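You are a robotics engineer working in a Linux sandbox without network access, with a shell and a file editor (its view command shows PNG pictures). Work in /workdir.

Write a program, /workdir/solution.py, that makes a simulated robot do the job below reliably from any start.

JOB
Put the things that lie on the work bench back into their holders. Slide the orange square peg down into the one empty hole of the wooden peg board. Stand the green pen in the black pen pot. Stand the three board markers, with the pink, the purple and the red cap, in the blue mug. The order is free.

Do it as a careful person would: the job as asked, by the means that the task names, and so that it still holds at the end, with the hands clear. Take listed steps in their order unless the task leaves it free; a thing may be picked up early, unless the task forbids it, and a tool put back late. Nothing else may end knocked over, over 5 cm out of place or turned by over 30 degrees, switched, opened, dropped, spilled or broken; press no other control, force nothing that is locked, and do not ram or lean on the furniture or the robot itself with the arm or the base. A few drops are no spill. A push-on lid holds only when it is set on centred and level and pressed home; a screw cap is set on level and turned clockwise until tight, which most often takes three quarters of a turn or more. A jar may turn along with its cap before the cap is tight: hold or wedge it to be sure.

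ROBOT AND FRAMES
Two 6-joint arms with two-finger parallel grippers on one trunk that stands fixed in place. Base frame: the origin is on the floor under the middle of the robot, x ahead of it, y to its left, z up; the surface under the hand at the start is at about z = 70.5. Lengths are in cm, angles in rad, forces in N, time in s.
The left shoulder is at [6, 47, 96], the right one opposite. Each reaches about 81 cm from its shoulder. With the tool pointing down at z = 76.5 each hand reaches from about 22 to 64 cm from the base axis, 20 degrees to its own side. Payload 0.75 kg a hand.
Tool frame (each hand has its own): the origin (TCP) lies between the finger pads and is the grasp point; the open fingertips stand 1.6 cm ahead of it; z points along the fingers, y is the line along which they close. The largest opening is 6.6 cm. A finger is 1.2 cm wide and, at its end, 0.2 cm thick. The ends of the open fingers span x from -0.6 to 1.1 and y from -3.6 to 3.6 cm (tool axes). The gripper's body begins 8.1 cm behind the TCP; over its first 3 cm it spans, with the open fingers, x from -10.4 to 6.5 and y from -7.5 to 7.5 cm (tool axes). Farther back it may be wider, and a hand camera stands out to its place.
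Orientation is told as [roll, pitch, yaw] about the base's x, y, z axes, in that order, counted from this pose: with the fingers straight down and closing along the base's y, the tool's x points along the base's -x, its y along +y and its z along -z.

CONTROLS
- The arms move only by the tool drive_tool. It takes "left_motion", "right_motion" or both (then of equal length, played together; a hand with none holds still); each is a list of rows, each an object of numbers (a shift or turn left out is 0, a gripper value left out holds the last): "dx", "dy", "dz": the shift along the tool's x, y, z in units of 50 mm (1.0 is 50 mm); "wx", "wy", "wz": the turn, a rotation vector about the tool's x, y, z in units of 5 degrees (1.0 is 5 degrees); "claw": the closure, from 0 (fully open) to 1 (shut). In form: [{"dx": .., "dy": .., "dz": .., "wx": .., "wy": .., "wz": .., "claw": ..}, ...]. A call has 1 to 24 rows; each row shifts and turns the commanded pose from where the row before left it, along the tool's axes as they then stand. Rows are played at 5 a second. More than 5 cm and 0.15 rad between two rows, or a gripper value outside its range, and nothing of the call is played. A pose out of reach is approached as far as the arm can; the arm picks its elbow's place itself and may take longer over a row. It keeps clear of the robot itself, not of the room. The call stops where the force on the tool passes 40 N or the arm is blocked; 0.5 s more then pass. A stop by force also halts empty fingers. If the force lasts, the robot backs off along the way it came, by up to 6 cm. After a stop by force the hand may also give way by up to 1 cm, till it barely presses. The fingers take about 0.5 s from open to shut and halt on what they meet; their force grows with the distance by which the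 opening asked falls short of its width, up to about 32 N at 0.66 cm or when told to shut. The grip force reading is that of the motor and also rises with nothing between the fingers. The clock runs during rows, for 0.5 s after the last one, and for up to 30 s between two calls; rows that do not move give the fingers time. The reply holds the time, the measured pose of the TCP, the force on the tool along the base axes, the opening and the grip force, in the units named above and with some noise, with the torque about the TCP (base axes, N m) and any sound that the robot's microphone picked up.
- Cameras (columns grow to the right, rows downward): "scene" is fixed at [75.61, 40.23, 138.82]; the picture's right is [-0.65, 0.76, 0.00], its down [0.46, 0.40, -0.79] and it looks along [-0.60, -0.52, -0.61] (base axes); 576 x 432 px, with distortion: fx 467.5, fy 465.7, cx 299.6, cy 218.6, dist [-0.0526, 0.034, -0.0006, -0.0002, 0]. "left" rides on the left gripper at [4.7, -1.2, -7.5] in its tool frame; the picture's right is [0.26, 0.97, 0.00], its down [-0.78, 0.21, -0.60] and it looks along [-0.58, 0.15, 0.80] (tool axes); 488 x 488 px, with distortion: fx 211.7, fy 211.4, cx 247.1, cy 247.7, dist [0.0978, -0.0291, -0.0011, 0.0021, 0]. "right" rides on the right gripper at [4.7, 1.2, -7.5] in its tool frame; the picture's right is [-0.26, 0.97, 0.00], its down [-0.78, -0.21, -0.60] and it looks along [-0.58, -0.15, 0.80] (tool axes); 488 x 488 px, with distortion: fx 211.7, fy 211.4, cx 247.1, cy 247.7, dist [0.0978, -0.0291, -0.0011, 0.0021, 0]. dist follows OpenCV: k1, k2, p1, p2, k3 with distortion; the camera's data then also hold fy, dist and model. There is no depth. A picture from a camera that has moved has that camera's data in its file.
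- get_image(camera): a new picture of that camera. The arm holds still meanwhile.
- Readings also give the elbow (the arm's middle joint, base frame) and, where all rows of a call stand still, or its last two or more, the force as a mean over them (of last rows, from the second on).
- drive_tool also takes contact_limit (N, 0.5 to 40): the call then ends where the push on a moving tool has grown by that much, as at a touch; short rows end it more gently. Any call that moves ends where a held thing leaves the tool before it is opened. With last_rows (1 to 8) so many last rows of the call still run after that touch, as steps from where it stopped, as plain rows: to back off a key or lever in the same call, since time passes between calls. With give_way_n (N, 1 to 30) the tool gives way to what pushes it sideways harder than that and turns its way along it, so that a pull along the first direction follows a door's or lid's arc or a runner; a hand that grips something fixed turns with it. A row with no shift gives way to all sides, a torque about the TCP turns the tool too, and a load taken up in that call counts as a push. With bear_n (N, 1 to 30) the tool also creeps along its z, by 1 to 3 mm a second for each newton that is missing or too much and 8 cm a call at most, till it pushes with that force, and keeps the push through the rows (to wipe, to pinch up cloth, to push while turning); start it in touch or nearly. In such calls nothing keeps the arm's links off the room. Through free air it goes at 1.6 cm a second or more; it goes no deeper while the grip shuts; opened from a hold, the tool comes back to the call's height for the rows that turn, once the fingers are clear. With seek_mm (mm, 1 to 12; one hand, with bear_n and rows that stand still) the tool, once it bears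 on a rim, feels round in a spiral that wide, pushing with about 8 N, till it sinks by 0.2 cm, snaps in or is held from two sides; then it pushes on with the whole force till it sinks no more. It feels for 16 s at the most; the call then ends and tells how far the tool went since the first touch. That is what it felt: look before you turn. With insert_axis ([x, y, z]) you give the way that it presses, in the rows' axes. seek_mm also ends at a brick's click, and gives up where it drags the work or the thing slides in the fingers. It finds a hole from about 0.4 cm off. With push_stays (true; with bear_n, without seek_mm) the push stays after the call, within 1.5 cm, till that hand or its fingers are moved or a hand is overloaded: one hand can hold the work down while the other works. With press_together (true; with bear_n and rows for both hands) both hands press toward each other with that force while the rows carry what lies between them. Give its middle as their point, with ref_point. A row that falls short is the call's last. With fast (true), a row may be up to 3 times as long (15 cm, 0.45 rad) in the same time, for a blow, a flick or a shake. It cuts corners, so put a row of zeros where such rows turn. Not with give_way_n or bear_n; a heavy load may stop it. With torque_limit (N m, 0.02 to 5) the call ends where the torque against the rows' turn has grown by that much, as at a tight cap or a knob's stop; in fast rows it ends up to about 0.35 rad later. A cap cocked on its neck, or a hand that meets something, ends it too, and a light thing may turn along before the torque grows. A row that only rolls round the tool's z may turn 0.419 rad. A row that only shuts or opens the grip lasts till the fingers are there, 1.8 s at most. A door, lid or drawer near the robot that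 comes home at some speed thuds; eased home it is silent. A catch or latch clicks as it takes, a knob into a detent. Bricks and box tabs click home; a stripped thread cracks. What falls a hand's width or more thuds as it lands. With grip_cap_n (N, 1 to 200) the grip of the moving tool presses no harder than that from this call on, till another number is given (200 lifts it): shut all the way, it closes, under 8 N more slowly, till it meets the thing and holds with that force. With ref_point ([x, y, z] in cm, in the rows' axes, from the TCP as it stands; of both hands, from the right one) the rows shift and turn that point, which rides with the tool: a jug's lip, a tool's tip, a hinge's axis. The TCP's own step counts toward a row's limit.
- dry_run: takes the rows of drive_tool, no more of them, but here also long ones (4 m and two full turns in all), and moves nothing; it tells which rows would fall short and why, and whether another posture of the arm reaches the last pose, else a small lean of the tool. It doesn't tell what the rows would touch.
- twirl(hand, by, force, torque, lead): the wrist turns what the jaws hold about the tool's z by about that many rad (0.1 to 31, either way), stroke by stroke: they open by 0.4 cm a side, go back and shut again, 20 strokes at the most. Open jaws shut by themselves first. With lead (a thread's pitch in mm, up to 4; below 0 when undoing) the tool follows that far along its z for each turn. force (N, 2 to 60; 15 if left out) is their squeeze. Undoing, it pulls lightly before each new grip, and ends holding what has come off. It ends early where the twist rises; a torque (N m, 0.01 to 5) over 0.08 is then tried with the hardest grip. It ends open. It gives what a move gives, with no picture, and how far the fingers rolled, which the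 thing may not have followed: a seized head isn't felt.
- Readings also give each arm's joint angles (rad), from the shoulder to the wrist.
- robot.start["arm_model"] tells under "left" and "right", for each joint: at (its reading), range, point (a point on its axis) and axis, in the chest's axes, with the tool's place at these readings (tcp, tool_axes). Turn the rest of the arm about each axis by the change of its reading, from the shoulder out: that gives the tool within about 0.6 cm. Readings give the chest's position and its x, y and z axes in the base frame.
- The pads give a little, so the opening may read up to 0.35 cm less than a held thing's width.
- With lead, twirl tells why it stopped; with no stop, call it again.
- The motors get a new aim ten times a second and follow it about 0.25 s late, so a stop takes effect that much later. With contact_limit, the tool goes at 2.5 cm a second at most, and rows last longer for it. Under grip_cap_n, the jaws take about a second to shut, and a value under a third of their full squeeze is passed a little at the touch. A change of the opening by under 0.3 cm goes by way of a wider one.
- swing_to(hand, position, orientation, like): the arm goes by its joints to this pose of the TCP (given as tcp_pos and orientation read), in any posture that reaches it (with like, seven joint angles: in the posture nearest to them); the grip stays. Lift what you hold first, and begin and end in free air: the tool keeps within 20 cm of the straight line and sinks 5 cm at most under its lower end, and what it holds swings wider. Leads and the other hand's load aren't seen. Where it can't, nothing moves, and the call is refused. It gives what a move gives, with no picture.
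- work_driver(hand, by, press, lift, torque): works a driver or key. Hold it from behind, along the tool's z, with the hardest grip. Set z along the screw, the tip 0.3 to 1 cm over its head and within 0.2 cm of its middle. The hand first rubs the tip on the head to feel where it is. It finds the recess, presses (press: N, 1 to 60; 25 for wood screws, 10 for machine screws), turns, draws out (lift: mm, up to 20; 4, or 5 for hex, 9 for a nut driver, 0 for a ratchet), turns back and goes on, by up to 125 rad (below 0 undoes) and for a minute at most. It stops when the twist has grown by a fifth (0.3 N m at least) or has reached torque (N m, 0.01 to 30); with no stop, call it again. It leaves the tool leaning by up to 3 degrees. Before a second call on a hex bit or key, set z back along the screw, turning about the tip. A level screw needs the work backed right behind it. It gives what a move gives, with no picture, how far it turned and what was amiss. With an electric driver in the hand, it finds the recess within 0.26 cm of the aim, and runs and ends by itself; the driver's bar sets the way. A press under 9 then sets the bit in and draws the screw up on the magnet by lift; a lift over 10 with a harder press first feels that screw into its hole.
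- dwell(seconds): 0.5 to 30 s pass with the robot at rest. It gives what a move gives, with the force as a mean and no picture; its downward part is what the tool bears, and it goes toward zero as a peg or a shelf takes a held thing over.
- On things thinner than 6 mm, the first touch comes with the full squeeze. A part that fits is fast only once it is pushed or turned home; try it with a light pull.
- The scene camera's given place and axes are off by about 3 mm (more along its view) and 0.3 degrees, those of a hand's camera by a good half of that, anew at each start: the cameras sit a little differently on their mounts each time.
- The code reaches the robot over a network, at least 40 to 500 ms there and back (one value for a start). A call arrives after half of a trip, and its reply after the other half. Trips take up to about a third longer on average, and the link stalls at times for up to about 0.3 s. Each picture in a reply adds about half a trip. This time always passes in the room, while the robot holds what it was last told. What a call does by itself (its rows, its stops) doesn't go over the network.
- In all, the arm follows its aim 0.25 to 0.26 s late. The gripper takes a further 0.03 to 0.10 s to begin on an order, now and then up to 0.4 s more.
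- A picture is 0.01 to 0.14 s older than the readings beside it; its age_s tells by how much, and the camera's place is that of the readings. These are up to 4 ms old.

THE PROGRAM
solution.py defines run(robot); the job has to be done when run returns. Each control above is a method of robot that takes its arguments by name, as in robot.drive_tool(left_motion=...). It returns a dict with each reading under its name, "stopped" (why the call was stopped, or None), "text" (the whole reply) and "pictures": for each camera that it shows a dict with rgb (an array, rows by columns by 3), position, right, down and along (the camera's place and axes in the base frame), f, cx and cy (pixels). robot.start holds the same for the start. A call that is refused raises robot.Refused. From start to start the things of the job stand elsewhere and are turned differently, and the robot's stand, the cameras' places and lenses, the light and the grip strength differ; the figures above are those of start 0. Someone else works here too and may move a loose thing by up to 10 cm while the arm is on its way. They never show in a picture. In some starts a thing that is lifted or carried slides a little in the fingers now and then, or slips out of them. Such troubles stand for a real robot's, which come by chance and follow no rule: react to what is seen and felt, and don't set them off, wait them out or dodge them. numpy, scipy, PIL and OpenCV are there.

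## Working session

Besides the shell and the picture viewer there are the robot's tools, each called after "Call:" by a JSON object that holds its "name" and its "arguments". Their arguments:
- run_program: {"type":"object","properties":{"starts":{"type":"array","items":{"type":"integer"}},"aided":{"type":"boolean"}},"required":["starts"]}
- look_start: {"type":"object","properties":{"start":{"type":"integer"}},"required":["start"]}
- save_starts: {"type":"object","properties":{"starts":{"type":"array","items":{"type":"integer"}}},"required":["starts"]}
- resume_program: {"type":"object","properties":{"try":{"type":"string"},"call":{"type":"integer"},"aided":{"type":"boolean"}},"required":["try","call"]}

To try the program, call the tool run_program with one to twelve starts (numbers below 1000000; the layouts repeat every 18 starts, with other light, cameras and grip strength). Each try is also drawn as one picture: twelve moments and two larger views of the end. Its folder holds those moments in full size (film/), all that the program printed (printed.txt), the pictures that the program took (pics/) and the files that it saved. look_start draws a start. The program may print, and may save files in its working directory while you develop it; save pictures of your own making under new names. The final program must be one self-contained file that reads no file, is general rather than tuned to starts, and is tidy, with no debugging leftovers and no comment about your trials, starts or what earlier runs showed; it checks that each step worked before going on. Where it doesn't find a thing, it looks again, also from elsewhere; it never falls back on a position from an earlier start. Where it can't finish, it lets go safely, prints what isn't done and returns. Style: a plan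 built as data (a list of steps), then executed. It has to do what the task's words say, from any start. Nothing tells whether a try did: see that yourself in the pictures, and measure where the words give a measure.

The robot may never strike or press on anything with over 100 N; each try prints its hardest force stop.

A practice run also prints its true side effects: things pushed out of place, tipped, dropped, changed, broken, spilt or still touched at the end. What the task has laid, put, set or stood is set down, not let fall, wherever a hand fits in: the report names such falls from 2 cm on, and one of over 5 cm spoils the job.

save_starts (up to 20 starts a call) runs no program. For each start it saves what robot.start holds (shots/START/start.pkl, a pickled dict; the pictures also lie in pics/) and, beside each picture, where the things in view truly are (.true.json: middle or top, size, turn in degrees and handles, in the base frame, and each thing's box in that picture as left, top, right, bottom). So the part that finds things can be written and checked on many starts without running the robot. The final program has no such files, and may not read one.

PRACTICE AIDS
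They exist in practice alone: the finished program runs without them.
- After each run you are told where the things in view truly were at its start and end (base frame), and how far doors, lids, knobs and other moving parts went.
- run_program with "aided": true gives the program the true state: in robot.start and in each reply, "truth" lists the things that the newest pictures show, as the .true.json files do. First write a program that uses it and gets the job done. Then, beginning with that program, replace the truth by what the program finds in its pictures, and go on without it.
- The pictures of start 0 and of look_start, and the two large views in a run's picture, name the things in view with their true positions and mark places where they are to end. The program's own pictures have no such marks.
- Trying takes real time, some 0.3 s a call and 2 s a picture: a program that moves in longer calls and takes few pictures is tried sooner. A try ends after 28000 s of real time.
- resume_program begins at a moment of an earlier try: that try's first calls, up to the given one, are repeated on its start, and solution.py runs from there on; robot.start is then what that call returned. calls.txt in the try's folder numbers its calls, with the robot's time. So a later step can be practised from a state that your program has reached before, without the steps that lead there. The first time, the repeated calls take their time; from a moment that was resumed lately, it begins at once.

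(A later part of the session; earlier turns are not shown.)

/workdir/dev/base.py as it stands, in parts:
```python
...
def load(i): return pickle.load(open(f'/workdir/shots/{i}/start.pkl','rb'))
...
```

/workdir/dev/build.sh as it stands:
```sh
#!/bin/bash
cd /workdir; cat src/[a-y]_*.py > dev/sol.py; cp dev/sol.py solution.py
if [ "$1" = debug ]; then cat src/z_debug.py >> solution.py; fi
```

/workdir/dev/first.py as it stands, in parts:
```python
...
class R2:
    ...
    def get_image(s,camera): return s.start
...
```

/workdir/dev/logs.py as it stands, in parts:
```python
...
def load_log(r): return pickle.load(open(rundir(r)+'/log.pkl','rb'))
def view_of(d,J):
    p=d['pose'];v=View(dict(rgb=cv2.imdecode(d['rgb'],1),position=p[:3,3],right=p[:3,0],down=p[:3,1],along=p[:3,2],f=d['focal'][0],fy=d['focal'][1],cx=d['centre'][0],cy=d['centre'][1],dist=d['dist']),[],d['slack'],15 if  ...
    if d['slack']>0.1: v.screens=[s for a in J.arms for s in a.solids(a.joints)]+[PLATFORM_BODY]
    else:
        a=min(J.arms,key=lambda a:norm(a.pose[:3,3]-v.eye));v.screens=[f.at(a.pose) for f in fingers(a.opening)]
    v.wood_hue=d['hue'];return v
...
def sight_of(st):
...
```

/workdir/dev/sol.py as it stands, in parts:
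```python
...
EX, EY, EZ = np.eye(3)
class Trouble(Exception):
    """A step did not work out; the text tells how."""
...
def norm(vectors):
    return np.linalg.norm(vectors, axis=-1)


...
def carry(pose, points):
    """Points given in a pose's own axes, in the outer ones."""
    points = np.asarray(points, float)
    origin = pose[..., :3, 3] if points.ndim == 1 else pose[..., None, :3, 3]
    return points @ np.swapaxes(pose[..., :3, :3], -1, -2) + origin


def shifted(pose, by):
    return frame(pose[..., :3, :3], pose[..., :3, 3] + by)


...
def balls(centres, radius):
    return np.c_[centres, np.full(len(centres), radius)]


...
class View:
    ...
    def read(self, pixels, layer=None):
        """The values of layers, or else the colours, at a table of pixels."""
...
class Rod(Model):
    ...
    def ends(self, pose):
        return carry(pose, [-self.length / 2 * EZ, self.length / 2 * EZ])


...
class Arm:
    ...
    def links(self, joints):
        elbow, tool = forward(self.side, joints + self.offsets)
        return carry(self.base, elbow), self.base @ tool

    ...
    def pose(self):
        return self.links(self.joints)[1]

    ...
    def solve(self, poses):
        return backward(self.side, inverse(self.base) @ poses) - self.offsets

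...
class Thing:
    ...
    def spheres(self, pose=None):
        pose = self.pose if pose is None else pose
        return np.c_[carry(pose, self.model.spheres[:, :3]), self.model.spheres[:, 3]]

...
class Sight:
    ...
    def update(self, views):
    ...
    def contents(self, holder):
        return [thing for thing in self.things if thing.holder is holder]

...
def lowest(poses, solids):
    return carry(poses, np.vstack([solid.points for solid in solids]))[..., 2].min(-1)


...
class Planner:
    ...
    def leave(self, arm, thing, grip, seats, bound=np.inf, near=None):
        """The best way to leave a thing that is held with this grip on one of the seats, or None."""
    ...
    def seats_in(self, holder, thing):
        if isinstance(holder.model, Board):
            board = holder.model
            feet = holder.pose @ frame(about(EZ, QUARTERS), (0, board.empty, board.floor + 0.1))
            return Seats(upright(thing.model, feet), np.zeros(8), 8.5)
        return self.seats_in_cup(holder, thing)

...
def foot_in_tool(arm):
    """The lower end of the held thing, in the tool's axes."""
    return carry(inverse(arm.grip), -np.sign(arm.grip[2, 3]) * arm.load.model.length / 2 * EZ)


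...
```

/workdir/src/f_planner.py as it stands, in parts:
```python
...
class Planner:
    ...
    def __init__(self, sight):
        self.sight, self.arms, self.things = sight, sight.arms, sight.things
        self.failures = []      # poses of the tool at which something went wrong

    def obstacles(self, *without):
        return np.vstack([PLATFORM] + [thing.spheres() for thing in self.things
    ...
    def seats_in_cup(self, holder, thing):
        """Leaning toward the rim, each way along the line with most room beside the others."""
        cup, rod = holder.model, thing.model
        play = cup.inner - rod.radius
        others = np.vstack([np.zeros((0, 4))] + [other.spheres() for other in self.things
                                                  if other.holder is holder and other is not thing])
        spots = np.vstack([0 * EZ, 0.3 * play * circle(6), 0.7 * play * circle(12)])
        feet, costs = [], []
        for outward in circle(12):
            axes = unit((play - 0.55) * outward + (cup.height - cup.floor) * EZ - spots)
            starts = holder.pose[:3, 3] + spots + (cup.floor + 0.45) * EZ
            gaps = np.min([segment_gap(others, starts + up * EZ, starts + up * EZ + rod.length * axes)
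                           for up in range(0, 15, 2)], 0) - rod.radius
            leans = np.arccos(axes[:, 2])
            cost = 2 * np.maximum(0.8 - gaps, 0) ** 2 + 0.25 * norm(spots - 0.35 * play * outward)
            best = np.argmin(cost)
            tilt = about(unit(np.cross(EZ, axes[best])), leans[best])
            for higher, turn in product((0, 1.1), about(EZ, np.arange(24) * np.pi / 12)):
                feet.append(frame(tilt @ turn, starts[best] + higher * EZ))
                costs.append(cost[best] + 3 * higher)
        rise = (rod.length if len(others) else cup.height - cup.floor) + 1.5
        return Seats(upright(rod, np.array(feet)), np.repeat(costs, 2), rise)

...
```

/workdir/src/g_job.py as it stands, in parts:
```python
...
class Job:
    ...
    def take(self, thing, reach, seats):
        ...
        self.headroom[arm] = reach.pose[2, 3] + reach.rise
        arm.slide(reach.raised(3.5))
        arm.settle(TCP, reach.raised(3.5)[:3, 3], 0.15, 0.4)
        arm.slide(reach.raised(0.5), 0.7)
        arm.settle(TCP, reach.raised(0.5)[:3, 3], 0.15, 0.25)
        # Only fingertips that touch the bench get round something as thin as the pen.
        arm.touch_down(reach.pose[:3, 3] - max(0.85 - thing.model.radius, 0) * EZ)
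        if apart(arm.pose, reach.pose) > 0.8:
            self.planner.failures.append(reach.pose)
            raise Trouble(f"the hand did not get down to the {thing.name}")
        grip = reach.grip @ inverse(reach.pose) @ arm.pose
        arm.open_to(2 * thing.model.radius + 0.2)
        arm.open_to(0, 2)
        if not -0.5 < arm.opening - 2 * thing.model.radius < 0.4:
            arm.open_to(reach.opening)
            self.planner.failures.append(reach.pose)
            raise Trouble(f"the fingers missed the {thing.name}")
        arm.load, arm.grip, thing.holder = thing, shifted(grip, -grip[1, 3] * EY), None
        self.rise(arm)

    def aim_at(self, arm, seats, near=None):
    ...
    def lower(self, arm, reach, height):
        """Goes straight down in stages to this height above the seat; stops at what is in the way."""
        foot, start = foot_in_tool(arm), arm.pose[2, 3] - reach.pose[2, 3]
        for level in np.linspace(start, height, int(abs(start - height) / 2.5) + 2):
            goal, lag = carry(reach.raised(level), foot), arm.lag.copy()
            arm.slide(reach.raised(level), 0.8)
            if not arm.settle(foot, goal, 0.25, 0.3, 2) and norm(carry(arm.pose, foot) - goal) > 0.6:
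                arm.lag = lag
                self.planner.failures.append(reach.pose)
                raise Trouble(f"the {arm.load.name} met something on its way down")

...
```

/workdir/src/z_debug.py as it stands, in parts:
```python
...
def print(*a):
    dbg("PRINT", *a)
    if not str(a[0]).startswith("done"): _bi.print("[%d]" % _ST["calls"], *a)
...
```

```bash
cd /workdir && sed -n '/^\[214/,/^\[257/p' runs/017_start153/log.txt | cut -c1-330; sed -n '214,240p' runs/017_start153/calls.txt | cut -c1-200; ls runs/017_start153 runs/017_start153/pics | head -30
```

```text
[214 633.5] look#33 7.3s pink marker unseen; purple marker unseen; HOLD red marker d[-0.06  0.04  0.02] [ 0.  -0.4  0.3]
[214 633.5] aim right end+1 d-5.3 a80 f+1 cost2.1 at[ 34.12 -35.54  84.19] q[-0.35  0.65  2.58  1.82  1.49  0.04]
[216 645.4]     nudge mm [ 2.  -3.   4.8] -> [ 5.9 -2.   3.2]
[217 647.0]     nudge mm [ 5.9 -2.   3.2] -> [0.2 0.1 0.5]
[224 661.0] REPLY drive_tool ["right joints allow a turn about the tool's z of: [2.967, -2.967]", 'stops so far: 1, the hardest at 40 N', 'stopped in row 6 (right hand): the force on the tool passed its limit at 40 N (the readings are from after the stop); the commanded pose is now the measured one']
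[224 661.0] RAISE the right arm stopped: stopped in row 6 (right hand): the force on the tool passed its limit at 40 N (the readings are from after the stop); the commanded pose is now the measured one
[224 661.0] aim right end+1 d-5.3 a80 f+1 cost2.0 at[ 34.12 -35.54  84.19] q[-0.35  0.65  2.58  1.82  1.49  0.04]
[228 668.6]   calib none
[229 668.6] look#34 6.3s green pen unseen; pink marker unseen; purple marker unseen; HOLD red marker d[-0.05 -0.03 -0.11] [ 0.1 -2.   0.6]
[229 668.6] aim right end+1 d-5.2 a82 f+1 cost2.6 at[ 34.1  -35.57  84.18] q[-0.35  0.69  2.57  1.82  1.53  0.  ]
[237 691.9] REPLY drive_tool ["right joints allow a turn about the tool's z of: [2.967, -2.967]", 'stops so far: 2, the hardest at 40 N', 'stopped in row 6 (right hand): the force on the tool passed its limit at 40 N (the readings are from after the stop); the commanded pose is now the measured one']
[237 691.9] RAISE the right arm stopped: stopped in row 6 (right hand): the force on the tool passed its limit at 40 N (the readings are from after the stop); the commanded pose is now the measured one
[237 691.9] aim right end+1 d-5.2 a82 f+1 cost2.5 at[ 34.1  -35.57  84.18] q[-0.35  0.69  2.57  1.82  1.53  0.  ]
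[241 699.3]   calib none
[242 699.3] look#35 7.4s green pen unseen; pink marker unseen; purple marker unseen; HOLD red marker d[-0.01 -0.01 -0.2 ] [ 0.  -2.1  0. ]
[242 699.3] aim right end+1 d-5.2 a84 f+1 cost3.9 at[ 35.29 -35.65  84.2 ] q[-0.33  0.66  2.54  1.83  1.5   0.07]
[251 724.0]   calib none
[252 724.0] look#36 9.1s green pen moved [-1.84  3.6   0.  ]; pink marker moved [ 1.36 -0.54 -0.15]; purple marker unseen; HOLD red marker d[ 0.06  0.02 -0.02] [-0.   1.1 -0.3]
[252 724.0] LET GO foot [ 34.92 -33.9   72.11] width 1.52
[256 742.2]   calib right 14 s1.006 pred 0.37/0.39 res 0.24/0.31
[257 742.2] look#37 6.9s green pen unseen; pink marker moved [-1.59 -0.69 -0.24]; purple marker unseen; red marker moved [ 1.06  1.55 -1.08]
214 634.5 s get_image
215 643.8 s drive_tool
216 645.4 s drive_tool
217 647.0 s drive_tool
218 649.1 s drive_tool
219 651.1 s drive_tool
220 653.2 s drive_tool
221 655.2 s drive_tool
222 657.2 s drive_tool
223 659.3 s drive_tool
224 661.0 s drive_tool
225 665.6 s drive_tool
226 666.6 s swing_to
227 668.6 s drive_tool
228 668.7 s get_image
229 669.4 s get_image
230 677.8 s drive_tool
231 679.8 s drive_tool
232 682.0 s drive_tool
233 684.0 s drive_tool
234 686.1 s drive_tool
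235 688.1 s drive_tool
236 690.1 s drive_tool
237 691.9 s drive_tool
238 696.4 s drive_tool
239 697.2 s swing_to
240 699.3 s drive_tool
runs/017_start153:
calls.txt
film
film.png
log.pkl
log.txt
pics
printed.txt
solution.py

runs/017_start153/pics:
000_left.json
000_left.png
000_right.json
000_right.png
000_scene.json
000_scene.png
003_scene.json
003_scene.png
007_right.json
007_right.png
011_right.json
011_right.png
014_right.json
014_right.png
018_right.json
018_right.png
022_right.json
022_right.png
023_scene.json
```

```bash
cd /workdir && cat dev/show.py; cat dev/replay.py
```

```text
from logs import *
# show.py RUN thing|- span look...
L=load_log(sys.argv[1]);tiles=[]
for k in map(int,sys.argv[4:]):
    e=L[k];J=sight_of(e['after']);t=[t for n,t in J.things.items() if sys.argv[2] in n]
    for d in e['views']:
        im=tile(view_of(d,J),J,t[0].pose[:3,3] if t and t[0].pose is not None else None,400,float(sys.argv[3]));cv2.putText(im,str(k),(4,16),0,0.6,(255,255,255),2);tiles.append(im)
sheet(tiles,4)
from logs import *
import sol,time
# replay.py RUN [thing span look...] : sequential replay of the tracker, with errors against truth
def true_centres(T,base):
    o={}
    for t in T or []:
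        if 'centre' in t: o.setdefault(t['name'],[]).append((carry(base,t['centre']),t))
    return o
def err(t,C):
    n={'orange peg':'square peg','green pen':'pen','blue mug':'mug'}.get(t.name,'board marker' if 'marker' in t.name else t.name)
    if n not in C or t.pose is None: return np.nan
    p=t.pose[:3,3]
    if 'marker' in n: p=carry(t.pose,[0,0,-0.875])
    if n=='mug': return min(norm((c-1.9*about(EZ,np.radians(x['yaw']))[:,0]-p)[:2]) for c,x in C[n])
    if n in('pen pot','peg board'): return min(norm((c-p)[:2]) for c,x in C[n])
    return min(norm(c-p) for c,x in C[n])
last={}
_j=sol.judge
def judge(model,pose,views,others):
    f=_j(model,pose,views,others);last[pose.tobytes()]=f;last.setdefault(id(model),[]).append(f);return f
sol.judge=judge
def replay(run,show=None,upto=999):
    L=load_log(run);prev=None;tiles=[]
    for k,e in enumerate(L[:upto+1]):
        J=sight_of(e['before'])
        if prev:
            for n,t in J.things.items():
                b,a=e['before']['things'][n],L[k-1]['after']['things'][n]
                if b[0] is not None and a[0] is not None and np.allclose(b[0],a[0]) or k==1: t.pose,t.model,t.fresh=prev.things[n].pose,prev.things[n].model,prev.things[n].fresh
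            for a,p in zip(J.arms,prev.arms):
                if a.load and p.load and a.load.name==p.load.name: a.grip=p.grip
        V=[view_of(d,J) for d in e['views']];last.clear();t0=time.time();J.sight.update(V);t0=time.time()-t0
        C=true_centres(e['truth'],L[-1]['after']['arms'][0]['base']);out=[]
        for n,t in J.things.items():
            fs=last.get(id(t.model),[]);f=last.get(t.pose.tobytes()) if t.pose is not None else None
            f=f or (max(fs,key=lambda f:f.score) if fs else Fit(None,0,0,0))
            tag='H' if any(a.load is t for a in J.arms) else 'S' if t.holder else ''
            out.append('%s%s%s %.2f%s e%.1f'%(n.split()[0][:4] if 'marker' in n else n.split()[1][:4],tag,'' if t.fresh else '?',f.score,'*' if len(fs)>1 else '',err(t,C)))
        print('%2d %d %.1fs'%(k,len(V),t0),' | '.join(out),flush=True);prev=J
        if show and k in show[2]:
            t=[t for n,t in J.things.items() if show[0] in n]
            for v in V:
                im=tile(v,J,t[0].pose[:3,3] if t and t[0].pose is not None else None,400,show[1]);cv2.putText(im,str(k),(4,16),0,0.6,(255,255,255),2);tiles.append(im)
    if tiles: sheet(tiles,4)
if __name__=='__main__':
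    sh=(sys.argv[2],float(sys.argv[3]),list(map(int,sys.argv[4:]))) if len(sys.argv)>2 else None
    replay(sys.argv[1],sh,max(sh[2]) if sh else 999)
```

```bash
cd /workdir/dev && python show.py 017_start153 mug 14 31 33 34 35 36 37 2>&1 | tail -3; cat logs.py | head -60
```

```text
import sys,pickle,glob
from sol import *
np.set_printoptions(precision=2,suppress=True,linewidth=200)
def rundir(r): return glob.glob(f'/workdir/runs/{r}*')[0]
def load_log(r): return pickle.load(open(rundir(r)+'/log.pkl','rb'))
def view_of(d,J):
    p=d['pose'];v=View(dict(rgb=cv2.imdecode(d['rgb'],1),position=p[:3,3],right=p[:3,0],down=p[:3,1],along=p[:3,2],f=d['focal'][0],fy=d['focal'][1],cx=d['centre'][0],cy=d['centre'][1],dist=d['dist']),[],d['slack'],15 if d['slack']<0.1 else np.inf)
    if d['slack']>0.1: v.screens=[s for a in J.arms for s in a.solids(a.joints)]+[PLATFORM_BODY]
    else:
        a=min(J.arms,key=lambda a:norm(a.pose[:3,3]-v.eye));v.screens=[f.at(a.pose) for f in fingers(a.opening)]
    v.wood_hue=d['hue'];return v
class Rb: pass
from base import load
def sight_of(st):
    r=Rb();r.start=load(0);r.Refused=KeyError;J=Job(r)
    for n,(p,h,f,e) in st['things'].items():
        t=J.things[n];t.pose,t.holder,t.fresh=p,J.things.get(h),f
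        if n=='peg board': t.model=Board(e)
    for a,d in zip(J.arms,st['arms']):
        for k,v in d.items(): setattr(a,k,v)
        a.load=J.things.get(d['load'])
    return J
def draw(im,view,model,pose,k,col,others=()):
    p,o,l,_=model.seen_edges(pose,view,others)
    for u in view.project(p): cv2.circle(im,tuple(((u+.5)*k-.5).round().astype(int).tolist()),1 if k>2.5 else 0,col,-1) if k>2.5 else cv2.rectangle(im,tuple(((u+.5)*k-.5).round().astype(int).tolist()),tuple(((u+.5)*k+.5).round().astype(int).tolist()),col,-1)
def tile(v,J,centre=None,size=480,span=None,marks=True):
    if centre is None: k=size/v.size[1];u=v.size/2
    else:
        k=float(np.clip(size/(span*v.focal[0]/norm(centre-v.eye)),size/488,8));u=v.project(centre)
    im=cv2.resize(v.rgb.astype(np.uint8),None,fx=k,fy=k,interpolation=cv2.INTER_CUBIC)
    for t in J.things.values():
        if t.pose is not None and marks: draw(im,v,t.model,t.pose,k,(0,255,0) if t.fresh else (255,255,0),J.sight.solids(t))
    return cv2.getRectSubPix(im,(size,size),tuple((u*k).tolist()))
def sheet(tiles,cols,name='/workdir/dev/a.png'):
    tiles=tiles+[tiles[0]*0]*(-len(tiles)%cols)
    cv2.imwrite(name,np.vstack([np.hstack(tiles[i:i+cols]) for i in range(0,len(tiles),cols)])[...,::-1])
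```

View /workdir/dev/a.png

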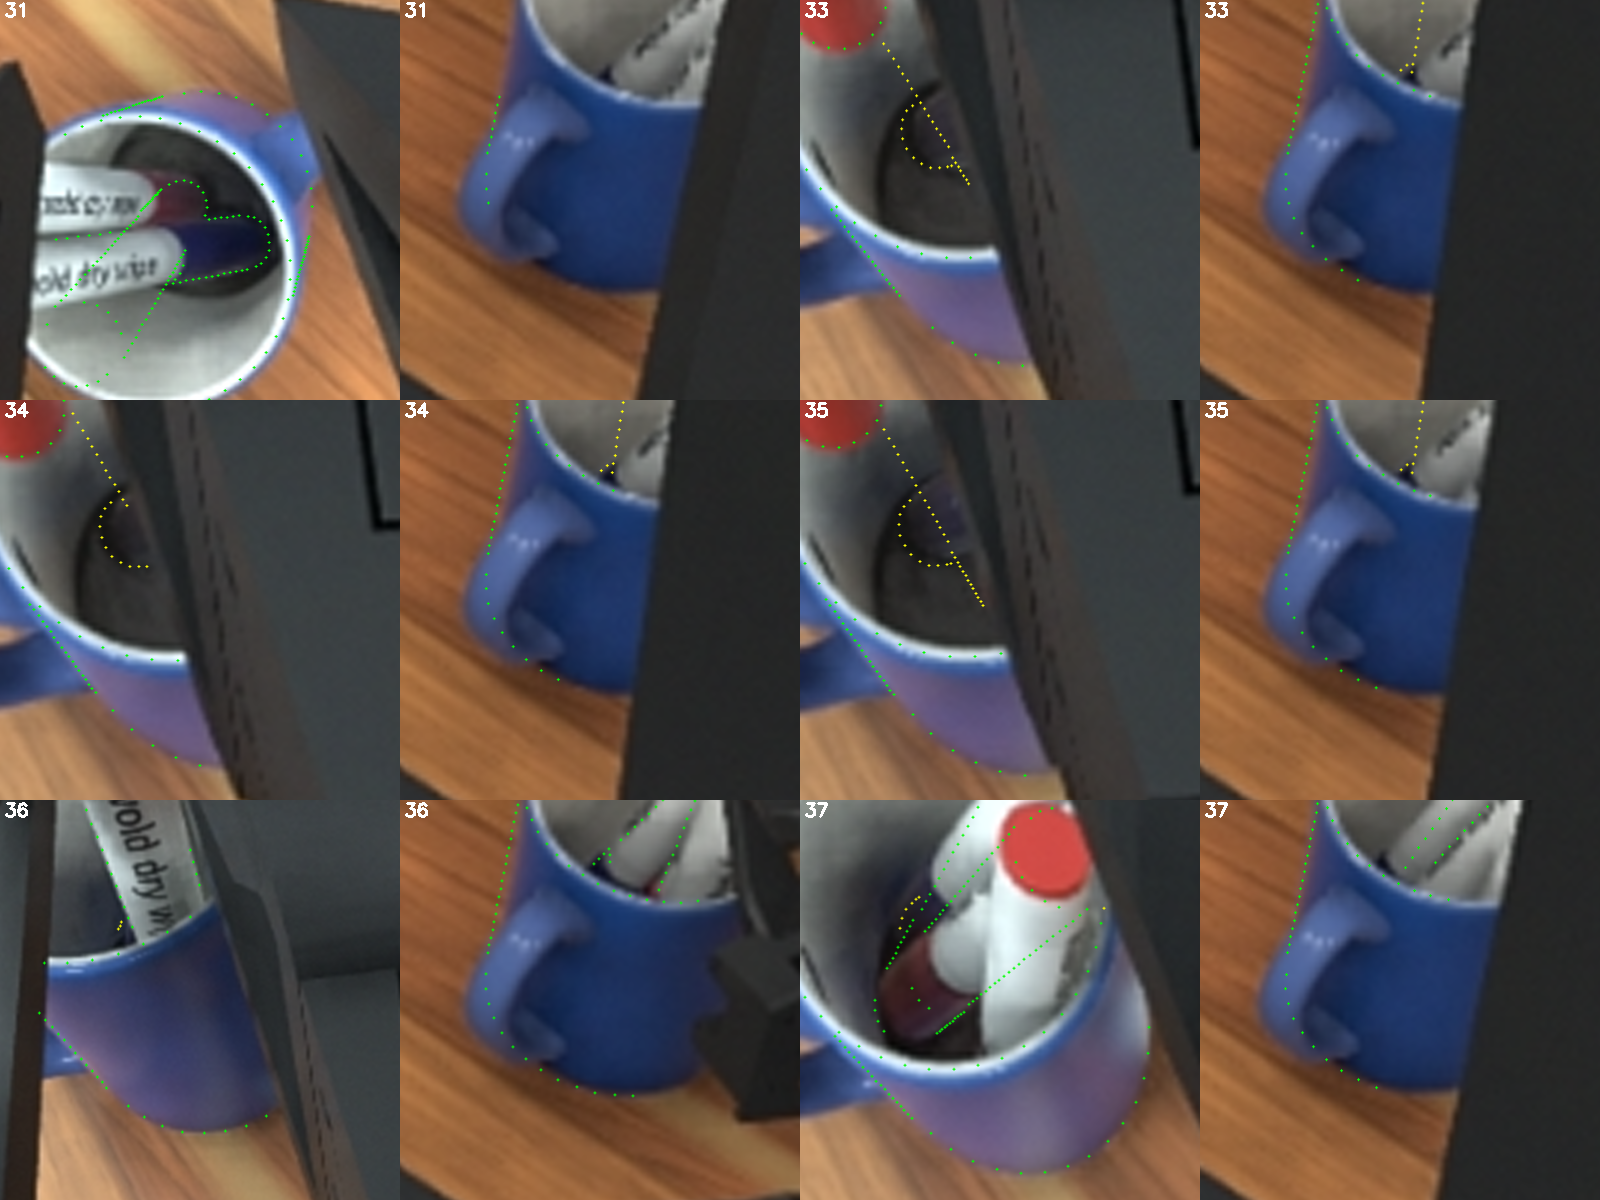

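```bash
cd /workdir/dev && cat > q1.py <<'E'
from logs import *
L=load_log('017_start153')
for k in (31,33,34,35,36):
    e=L[k];J=sight_of(e['after']);base=J.arms[0].base
    print('look',k)
    for t in e['truth']:
        if 'marker' in t['name'] or t['name']=='mug': print('  T',t['name'],carry(base,t['centre']),{a:b for a,b in t.items() if a in('size',)})
    for n in ('pink marker','purple marker','red marker'):
        t=J.things[n];print('  M',n,t.model.ends(t.pose).ravel())
    print('  mug',J.things['blue mug'].pose[:3,3])
    a=J.arms[1]
    if k in(33,34,35):
        r=J.planner.leave(a,a.load,a.grip,J.planner.seats_in(J.things['blue mug'],a.load),near=shifted(a.pose,-15.75*EZ))
        print('  foot',carry(r.pose,foot_in_tool(a)),'lowest body',lowest(r.pose,a.body),[carry(r.pose,b.points)[np.argmin(carry(r.pose,b.points)[:,2])] for b in a.body][2],a.links(a.solve(r.pose))[0],carry(r.pose,-20*EZ))
print(sorted(set((t['name'],tuple(np.round(t.get('centre',[0,0,0])))) for e in L for t in e['truth'] or [] if not any(w in t['name'] for w in('marker','pen','peg')))))
E
python q1.py; ls ../runs/017_start153/film
```

```text
look 31
  T board marker [ 35.44 -35.06  79.32] {'size': [1.7, 1.7, 12.5]}
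  T mug [ 33.36 -32.24  75.43] {'size': [11.6, 7.8, 9.5]}
  T board marker [ 36.95 -33.67  78.92] {'size': [1.7, 1.7, 12.5]}
  T board marker [38.13 -5.66 71.67] {'size': [1.7, 1.7, 12.5]}
  T marker cap [ 35.45 -33.55  73.73] {'size': [1.8, 1.8, 4.2]}
  T marker cap [ 35.56 -31.45  73.73] {'size': [1.8, 1.8, 4.2]}
  T marker cap [44.03 -5.7  71.66] {'size': [1.8, 1.8, 4.2]}
  M pink marker [ 35.55 -32.35  85.83  35.91 -32.94  71.6 ]
  M purple marker [ 39.53 -36.56  83.98  35.1  -30.51  71.87]
  M red marker [32.29 -5.67 71.37 46.54 -5.46 71.37]
  mug [ 35.62 -32.57  70.5 ]
look 33
  T board marker [ 35.47 -35.08  79.38] {'size': [1.7, 1.7, 12.5]}
  T mug [ 33.38 -32.26  75.49] {'size': [11.6, 7.8, 9.5]}
  T board marker [ 36.98 -33.69  78.98] {'size': [1.7, 1.7, 12.5]}
  T board marker [ 34.2  -34.49  95.88] {'size': [1.7, 1.7, 12.5]}
  T marker cap [ 33.8  -33.98  90.08] {'size': [1.8, 1.8, 4.2]}
  T marker cap [ 35.47 -33.57  73.78] {'size': [1.8, 1.8, 4.2]}
  T marker cap [ 35.58 -31.47  73.78] {'size': [1.8, 1.8, 4.2]}
  M pink marker [ 35.46 -32.22  85.83  35.82 -32.81  71.6 ]
  M purple marker [ 39.44 -36.43  83.98  35.01 -30.38  71.87]
  M red marker [ 35.03 -34.99 101.88  34.04 -33.68  87.72]
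  mug [ 35.53 -32.44  70.5 ]
  foot [ 33.97 -33.34  71.95] lowest body 73.90974034057992 [ 29.52 -46.79  73.91] [ 27.2  -53.86 116.36] [ 24.49 -52.92  86.5 ]
look 34
  T board marker [ 35.77 -34.98  79.38] {'size': [1.7, 1.7, 12.5]}
  T mug [ 33.38 -32.26  75.49] {'size': [11.6, 7.8, 9.5]}
  T board marker [ 36.98 -33.59  78.98] {'size': [1.7, 1.7, 12.5]}
  T board marker [ 33.81 -34.09  95.88] {'size': [1.7, 1.7, 12.5]}
  T marker cap [ 33.3  -33.68  90.09] {'size': [1.8, 1.8, 4.2]}
  T marker cap [ 35.67 -33.47  73.78] {'size': [1.8, 1.8, 4.2]}
  T marker cap [ 35.59 -31.37  73.78] {'size': [1.8, 1.8, 4.2]}
  M pink marker [ 35.5  -32.2   85.83  35.86 -32.79  71.6 ]
  M purple marker [ 39.48 -36.41  83.98  35.05 -30.36  71.87]
  M red marker [ 34.78 -34.49 101.83  33.52 -33.45  87.68]
  mug [ 35.57 -32.42  70.5 ]
  foot [ 34.   -33.32  71.95] lowest body 73.50516044026232 [ 29.73 -46.54  73.51] [ 27.79 -54.16 115.58] [ 24.36 -52.96  85.8 ]
look 35
  T board marker [ 35.87 -34.88  79.38] {'size': [1.7, 1.7, 12.5]}
  T mug [ 33.38 -32.26  75.49] {'size': [11.6, 7.8, 9.5]}
  T board marker [ 37.08 -33.49  78.98] {'size': [1.7, 1.7, 12.5]}
  T board marker [ 33.91 -34.29  95.98] {'size': [1.7, 1.7, 12.5]}
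  T marker cap [ 33.5  -33.98  90.08] {'size': [1.8, 1.8, 4.2]}
  T marker cap [ 35.77 -33.37  73.78] {'size': [1.8, 1.8, 4.2]}
  T marker cap [ 35.69 -31.27  73.78] {'size': [1.8, 1.8, 4.2]}
  M pink marker [ 35.51 -32.19  85.83  35.87 -32.78  71.6 ]
  M purple marker [ 39.49 -36.4   83.98  35.06 -30.35  71.87]
  M red marker [ 34.95 -34.65 101.91  33.79 -33.75  87.74]
  mug [ 35.58 -32.41  70.5 ]
  foot [ 34.68 -33.97  71.95] lowest body 73.77992354755581 [ 30.68 -46.76  73.78] [ 27.41 -53.62 116.23] [ 25.59 -53.01  86.29]
look 36
  T board marker [ 36.98 -34.39  79.38] {'size': [1.7, 1.7, 12.5]}
  T mug [ 33.38 -32.26  75.49] {'size': [11.6, 7.8, 9.5]}
  T board marker [ 37.49 -32.69  79.08] {'size': [1.7, 1.7, 12.5]}
  T board marker [ 35.28 -34.58  80.28] {'size': [1.7, 1.7, 12.5]}
  T marker cap [ 34.77 -34.27  74.48] {'size': [1.8, 1.8, 4.2]}
  T marker cap [ 36.17 -33.08  73.78] {'size': [1.8, 1.8, 4.2]}
  T marker cap [ 35.79 -30.97  73.78] {'size': [1.8, 1.8, 4.2]}
  M pink marker [ 38.1  -35.66  85.1   36.01 -30.39  72.03]
  M purple marker [ 39.45 -36.37  83.98  35.02 -30.32  71.87]
  M red marker [ 36.19 -34.84  86.27  34.92 -33.9   72.11]
  mug [ 35.54 -32.38  70.5 ]
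[('block tray', (np.float64(75.0), np.float64(-28.0), np.float64(72.0))), ('kitchen scale', (np.float64(55.0), np.float64(32.0), np.float64(71.0))), ('kitchen scale tare button', (np.float64(46.0), np.float64(26.0), np.float64(72.0))), ('knobbly ball', (np.float64(63.0), np.float64(-61.0), np.float64(74.0))), ('knobbly ball', (np.float64(70.0), np.float64(-35.0), np.float64(74.0))), ('mug', (np.float64(34.0), np.float64(-33.0), np.float64(75.0))), ('scan turntable', (np.float64(75.0), np.float64(7.0), np.float64(72.0))), ('turntable platter', (np.int64(0), np.int64(0), np.int64(0))), ('wooden bar', (np.float64(70.0), np.float64(-24.0), np.float64(73.0))), ('wooden cube', (np.float64(50.0), np.float64(-71.0), np.float64(73.0)))]
00_0s.png
01_70s.png
02_160s.png
03_228s.png
04_303s.png
05_445s.png
06_503s.png
07_590s.png
08_669s.png
09_750s.png
10_852s.png
11_871s.png
```

```bash
cd /workdir && cat > solution.py <<'E'
import numpy as np
from scipy.spatial.transform import Rotation
def show(r):
    print(np.round(r["right_tcp_pos"],2), np.round(r["right_contact_force"],1), np.round(r["right_ft_torque"],2), r.get("stopped"),
      [np.round(t["centre"],1).tolist() for t in r.get("truth") or [] if t["name"]=="marker cap"])
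def run(robot):
    r=robot.start; show(r)
    for i in range(9):
        R=Rotation.from_euler("xyz",r["right_orientation"]).as_matrix()@np.diag([-1,1,-1])
        d=R.T@np.array([0,0,-0.3])/5
        r=robot.drive_tool(right_motion=[dict(dx=d[0],dy=d[1],dz=d[2]),{},{}]); show(r)
        if r["stopped"]: break
    show(robot.get_image(camera="right")); robot.get_image(camera="scene")
E
```

```text
(no output)
```

Call:
{"name": "resume_program", "arguments": {"try": "017_start153", "call": 223, "aided": true}}

```text
start 153: the program crashed; ended at 667 s after 8 calls; force stops 1, the hardest at 40 N; side effects: marker red is still touched; marker pink is still touched; picture: runs/018_start153/film.png
truly, at the start (base frame, cm): square peg middle [41.5, -1.6, 74.2], turned 111.0 degrees; left peg hole top [52.0, -3.5, 71.3], turned -90.0 degrees; pen middle [25.3, 26.9, 71.0], turned 135.0 degrees; pen pot middle [43.0, 11.6, 75.4], turned -150.0 degrees; board marker middle [31.9, -20.1, 71.4], turned -90.0 degrees; mug middle [34.0, -32.7, 75.2], turned 170.0 degrees; board marker middle [29.6, -4.1, 71.4], turned -90.0 degrees; board marker middle [38.6, -6.1, 71.4], turned -90.0 degrees; square peg middle [52.0, -14.5, 75.0], turned -90.0 degrees; marker cap middle [37.8, -20.1, 71.4], turned -90.0 degrees; square peg middle [52.0, -9.0, 75.0], turned -90.0 degrees; kitchen scale tare button middle [46.4, 26.5, 72.4], slid to -0.0 (shut 0.0, open 0.2); marker cap middle [35.5, -4.1, 71.4], turned -90.0 degrees; peg board middle [52.0, -9.0, 72.2], turned -90.0 degrees; marker cap middle [44.5, -6.1, 71.4], turned -90.0 degrees; knobbly ball middle [69.7, -34.6, 74.2]
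truly, at the end (base frame, cm): square peg middle [51.9, -3.5, 75.0], turned 89.0 degrees; left peg hole top [52.0, -3.5, 71.3], turned -90.0 degrees; pen middle [25.3, 26.9, 71.0], turned 135.0 degrees; pen pot middle [43.0, 11.6, 75.4], turned -150.0 degrees; board marker middle [36.5, -35.3, 79.0], turned 30.0 degrees; mug middle [34.1, -32.7, 75.2], turned 170.0 degrees; board marker middle [37.6, -33.8, 78.6], turned 39.0 degrees; board marker middle [35.0, -34.8, 81.9], turned 148.0 degrees; marker cap middle [34.8, -34.2, 76.0], turned 148.0 degrees; marker cap middle [36.6, -33.5, 73.4], turned 30.0 degrees; marker cap middle [36.2, -31.3, 73.5], turned 39.0 degrees; square peg middle [52.0, -14.5, 75.0], turned -90.0 degrees; square peg middle [52.0, -9.0, 75.0], turned -90.0 degrees; peg board middle [52.0, -9.0, 72.2], turned -90.0 degrees; knobbly ball middle [69.7, -34.6, 74.2]; wooden bar middle [70.5, -23.5, 72.6], turned -84.0 degrees
truly, parts that move: kitchen scale tare button slides from 0 (shut) to 2 (open) mm: -0 at the start, -0 to -0 on the way, -0 at the end
[ 36.1  -37.3   86.66] [-5.4  2.2  9.3] [-0.25  0.21  0.05] None [[34.4, -34.2, 76.4], [36.1, -34.0, 73.5], [36.1, -31.8, 73.5]]
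[ 36.12 -37.29  86.46] [-5.4  2.7 10.2] [-0.3   0.29  0.07] None [[34.4, -34.2, 76.2], [36.1, -34.0, 73.4], [36.1, -31.8, 73.5]]
[ 36.16 -37.31  86.41] [-6.6  2.  14.9] [-0.24  0.24 -0.01] None [[34.5, -34.2, 76.2], [36.2, -33.9, 73.4], [36.1, -31.8, 73.5]]
[ 36.23 -37.33  86.36] [-7.9  1.9 21. ] [-0.35  0.33 -0.04] None [[34.5, -34.2, 76.1], [36.3, -33.9, 73.4], [36.1, -31.8, 73.5]]
[ 36.21 -37.38  86.3 ] [-9.1  1.9 25.1] [-0.33  0.29  0.02] None [[34.6, -34.2, 76.1], [36.3, -33.8, 73.4], [36.2, -31.7, 73.5]]
[ 36.27 -37.42  86.25] [-9.6 -0.1 28.7] [-0.36  0.32  0.09] None [[34.7, -34.2, 76.1], [36.4, -33.7, 73.4], [36.2, -31.6, 73.5]]
[ 36.3  -37.44  86.18] [-9.7 -0.4 35.2] [-0.44  0.34  0.1 ] None [[34.7, -34.2, 76.0], [36.5, -33.6, 73.4], [36.2, -31.5, 73.5]]
[ 36.32 -37.47  86.21] [0.9 0.9 3.1] [-0.26  0.18 -0.04] stopped in row 3 (right hand): the force on the tool passed its limit at 40 N (the readings are from after the stop); the commanded pose is now the measured one [[34.8, -34.1, 76.0], [36.6, -33.5, 73.4], [36.2, -31.3, 73.5]]
Traceback (most recent call last):
  File "solution.py", line 13, in run
    show(robot.get_image(camera="right")); robot.get_image(camera="scene")
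    ~~~~^^^^^^^^^^^^^^^^^^^^^^^^^^^^^^^^^
  File "solution.py", line 4, in show
    print(np.round(r["right_tcp_pos"],2), np.round(r["right_contact_force"],1), np.round(r["right_ft_torque"],2), r.get("stopped"),
                   ~^^^^^^^^^^^^^^^^^
KeyError: 'right_tcp_pos'
```

```bash
cd /workdir && python - <<'E'
import re
p='src/g_job.py';s=open(p).read()
s=s.replace("int(abs(start - height) / 2.5) + 2)","int(abs(start - height) / 1.3) + 2)")
s=s.replace("""                self.planner.failures.append(reach.pose)
                raise Trouble(f"the {arm.load.name} met something on its way down")""","""                self.planner.failures.append(reach.pose)
                self.planner.snags.append(carry(arm.pose, foot))
                raise Trouble(f"the {arm.load.name} met something on its way down")""")
s=s.replace("""        arm.load, arm.grip, thing.holder = thing, shifted(grip, -grip[1, 3] * EY), None
""","""        arm.load, arm.grip, thing.holder = thing, shifted(grip, -grip[1, 3] * EY), None
        self.planner.snags.clear()
""")
open(p,'w').write(s)
p='src/f_planner.py';s=open(p).read()
s=s.replace("""        self.failures = []      # poses of the tool at which something went wrong
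""","""        self.failures = []      # poses of the tool at which something went wrong
        self.snags = []         # places at which the held thing's foot met something
""")
s=s.replace("""        others = np.vstack([np.zeros((0, 4))] + [other.spheres() for other in self.things
                                                  if other.holder is holder and other is not thing])
""","""        others = np.vstack([balls(np.reshape(self.snags, (-1, 3)), 0.4)]
                           + [other.spheres() for other in self.sight.contents(holder) if other is not thing])
""")
open(p,'w').write(s)
E
dev/build.sh debug; cd dev; cat > rev.py <<'E'
from logs import *
import os,time
for r in sys.argv[1:]:
    L=load_log(r);e=L[-1];J=sight_of(e['before']);old={n:t.pose.copy() for n,t in J.things.items() if t.holder}
    for t in J.things.values():
        if t.holder: t.fresh=False
    V=[view_of(d,J) for d in e['views']];t0=time.time();J.sight.update(V)
    print(r,len(V),'%.1fs'%(time.time()-t0),' '.join('%s:%s%s%.1f'%(n.split()[0],'ok' if J.things[n].fresh else 'UNSEEN','' if J.things[n].holder else 'OUT',norm(J.things[n].pose[:3,3]-p[:3,3])) for n,p in old.items()))
E
python rev.py $(cd ../runs; ls -d 011* 012* 016* 017*)
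```

```text
011_start14 1 1.4s orange:ok0.1 green:ok2.1 pink:ok0.0 purple:ok0.0 red:ok0.1
011_start17 1 1.6s orange:ok0.1 green:UNSEEN0.1 pink:ok0.1 purple:ok0.0 red:ok0.0
011_start18 1 2.6s orange:ok0.1 green:ok3.1 pink:ok0.8 purple:ok0.2 red:ok0.1
011_start30 1 3.2s orange:ok0.2 green:UNSEEN0.2 pink:UNSEEN0.0 purple:ok0.1 red:ok2.0
012_start21 1 1.5s orange:ok0.1 green:ok0.2 pink:ok0.1 purple:ok1.1 red:ok0.2
012_start22 1 2.0s orange:ok0.3 green:ok1.9 pink:ok0.0 purple:ok0.0 red:ok0.8
012_start23 1 1.9s orange:ok0.1 green:ok3.9 pink:ok0.8 purple:ok0.4 red:ok0.4
012_start24 1 0.9s orange:ok0.1 green:ok0.5 pink:ok0.1 purple:ok0.1 red:ok0.0
012_start25 1 2.1s orange:ok0.1 green:ok0.8 pink:ok0.2 purple:ok0.1
012_start26 1 1.3s orange:ok0.1 green:ok0.1 pink:ok0.1 purple:ok0.1 red:ok0.1
012_start28 1 2.5s orange:ok0.1 green:UNSEEN0.1 pink:ok0.3 purple:ok0.0 red:ok0.2
012_start29 1 1.6s orange:ok0.0 green:ok0.2 pink:ok0.0 purple:ok0.0 red:ok0.0
016_start100 1 2.2s orange:ok0.2 green:ok1.6 pink:ok0.1 purple:ok0.1 red:ok0.0
016_start135 1 1.2s orange:ok0.1 pink:ok0.1 purple:ok0.1 red:ok0.1
016_start139 1 3.6s orange:ok0.0 green:ok3.1 pink:ok0.1 purple:UNSEEN0.1 red:ok0.1
016_start153 1 1.4s orange:UNSEEN0.0 green:ok0.1 pink:UNSEEN0.0 purple:UNSEEN0.0 red:UNSEEN0.0
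016_start155 1 1.1s orange:ok0.3 green:ok0.9 pink:ok0.1 purple:ok0.2 red:ok0.1
016_start25 2 6.0s orange:ok31.5 green:ok0.2 pink:ok0.1 purple:ok0.4 red:ok1.1
017_start104 1 1.3s orange:ok0.1 green:UNSEEN0.2 pink:ok0.3 purple:ok0.0 red:ok0.0
017_start135 1 2.0s orange:ok0.2 green:ok0.2 pink:ok0.0 purple:ok0.1 red:ok0.1
017_start136 1 3.1s orange:ok0.3 green:UNSEEN0.1 pink:ok0.0 purple:ok0.0 red:ok0.0
017_start153 1 1.6s orange:UNSEEN0.0 green:ok0.2 pink:UNSEEN0.0 purple:UNSEEN0.0 red:UNSEEN0.0
```

```bash
cd /workdir && grep "board\|TAKE\|PRINT" runs/016_start25/log.txt | cut -c1-200 | tail -50; cd dev; python - <<'E'
from logs import *
L=load_log('016_start25');print(len(L))
for k in range(len(L)): print(k,L[k]['after']['things']['peg board'][0][:2,3] if L[k]['after']['things']['peg board'][0] is not None else None,end='; ')
E
```

```text
[  3   3.9] look#0 4.1s peg board at [52.17 -3.12 70.5 ]; blue mug at [ 51.71 -23.15  70.5 ]; pen pot at [43.78 13.93 70.5 ]; orange peg at [35.22 12.25 74.25]; green pen at [27.28 23.95 71.  ]; pink 
[ 24  73.0] look#3 1.5s peg board unseen; pen pot unseen
[ 28  89.4] TAKE orange peg left end-1 d2.4 a35 f-1 cost0.0 at[34.88 11.81 76.66] q[ 1.11  0.86  1.37 -0.52  1.29  2.33]
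[ 34 107.8] look#5 2.8s peg board unseen; red marker unseen
[ 77 187.2] look#9 1.3s peg board unseen
[ 77 187.2] TAKE pink marker right end+1 d-5.1 a90 f+1 cost0.1 at[ 27.83 -14.36  72.22] q[ 0.98  0.6   1.96 -0.    0.57  0.94]
[ 85 218.3] look#10 2.7s peg board unseen
[111 273.9] TAKE purple marker right end+1 d-5.1 a90 f+1 cost0.8 at[25.55  1.64 72.22] q[ 1.19  0.91  1.29 -0.    0.93  1.15]
[127 322.6] look#16 2.9s peg board unseen; HOLD purple marker d[-0.05 -0.13 -0.02] [ 0.  -0.6  0.4]
[130 331.7] look#17 3.0s peg board unseen; HOLD purple marker d[0.04 0.04 0.03] [-0.   0.1 -0.2]
[141 353.7] look#18 2.4s peg board unseen; HOLD purple marker d[-0.04 -0.02  0.07] [ 0.  -0.4 -0.1]
[146 365.3] look#19 4.6s peg board unseen; purple marker moved [-0.87 -0.42 -0.64]
[147 365.3] look#20 2.2s peg board unseen; purple marker moved [-0.41  0.55  0.06]
[147 365.3] TAKE red marker right end+1 d-5.3 a80 f+1 cost0.1 at[34.34 -0.37 72.3 ] q[ 1.08  0.93  1.26 -0.2   0.87  1.16]
[153 390.1] look#21 2.9s peg board unseen
[166 422.1] look#22 8.2s peg board moved [ 14.62 -16.77   0.  ]; orange peg unseen; purple marker moved [ 0.7  -0.7  -0.03]; HOLD red marker d[-0.1  -0.13  0.02] [ 0.1 -0.4  0.2]
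[182 466.2] TAKE green pen left end+1 d-4.1 a90 f-1 cost1.2 at[30.69 21.88 72.22] q[0.8  0.55 2.08 0.02 0.51 0.24]
[230 627.5] look#32 7.1s peg board moved [-14.32  16.73   0.  ]; orange peg moved [-14.59  27.91  -0.01]; red marker moved [ 0.34 -0.16 -0.56]
[233 651.1] PRINT done: orange peg into the peg board
[233 651.1] PRINT done: pink marker into the blue mug
[233 651.1] PRINT done: purple marker into the blue mug
[233 651.1] PRINT done: red marker into the blue mug
[233 651.1] PRINT done: green pen into the pen pot
33
0 [52.17 -3.12]; 1 [52.21 -3.21]; 2 [52.18 -3.14]; 3 [52.18 -3.14]; 4 [52.3 -3.2]; 5 [52.3 -3.2]; 6 [52.17 -3.13]; 7 [52.17 -2.99]; 8 [52.13 -2.87]; 9 [52.13 -2.87]; 10 [52.13 -2.87]; 11 [52.25 -3.04]; 12 [52.17 -3.03]; 13 [52.18 -3.06]; 14 [52.2  -2.95]; 15 [52.13 -2.92]; 16 [52.13 -2.92]; 17 [52.13 -2.92]; 18 [52.13 -2.92]; 19 [52.13 -2.92]; 20 [52.13 -2.92]; 21 [52.13 -2.92]; 22 [ 66.76 -19.69]; 23 [ 66.71 -19.8 ]; 24 [ 66.76 -19.87]; 25 [ 66.81 -19.92]; 26 [ 66.73 -19.76]; 27 [ 66.72 -19.75]; 28 [ 66.7  -19.74]; 29 [ 66.72 -19.78]; 30 [ 66.66 -19.71]; 31 [ 66.67 -19.73]; 32 [52.35 -3.  ]; 
```

```bash
cd /workdir/dev && python show.py 016_start25 board 26 5 21 22 23 2>&1 | tail -3; python replay.py 016_start25 | cut -d'|' -f1 | tr '\n' ';'
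```

```text
 0 1 5.0s boar 0.70 enan ; 1 2 1.8s boar 0.89 e0.2 ; 2 2 1.7s boar 0.86 e0.2 ; 3 1 2.1s boar? 0.65* e0.2 ; 4 1 1.0s boar 0.85 enan ; 5 2 3.3s boar? 0.78* e0.2 ; 6 2 1.7s boar 0.91 e0.2 ; 7 2 1.5s boar 0.89 e0.2 ; 8 2 1.5s boar 0.92 e0.1 ; 9 1 1.7s boar? 0.73* e0.1 ;10 2 3.1s boar? 0.77* e0.1 ;11 2 2.5s boar 0.74* e0.2 ;12 2 3.5s boar? 0.85* e0.2 ;13 2 1.6s boar 0.83 e0.2 ;14 1 1.6s boar 0.74* e0.1 ;15 2 3.7s boar 0.79* e0.1 ;16 2 3.1s boar? 0.70* e0.1 ;17 2 2.8s boar? 0.70* e0.1 ;18 2 2.7s boar? 0.70* e0.1 ;19 2 5.1s boar? 0.70* e0.1 ;20 1 2.2s boar? 0.71* e0.1 ;21 2 3.2s boar? 0.81* e0.1 ;22 2 7.1s boar 0.73* e22.3 ;23 2 7.0s boar 0.72* e22.3 ;24 2 7.3s boar 0.70* e22.4 ;25 1 5.7s boar 0.76* e22.4 ;26 2 5.5s boar 0.72* e22.3 ;27 2 3.7s boar 0.73* e22.2 ;28 2 7.0s boar 0.73* e22.2 ;29 2 4.2s boar 0.73* e22.3 ;30 1 1.5s boar 0.72* enan ;31 1 1.5s boar 0.73* enan ;32 2 4.0s boar 0.76* enan ;
```

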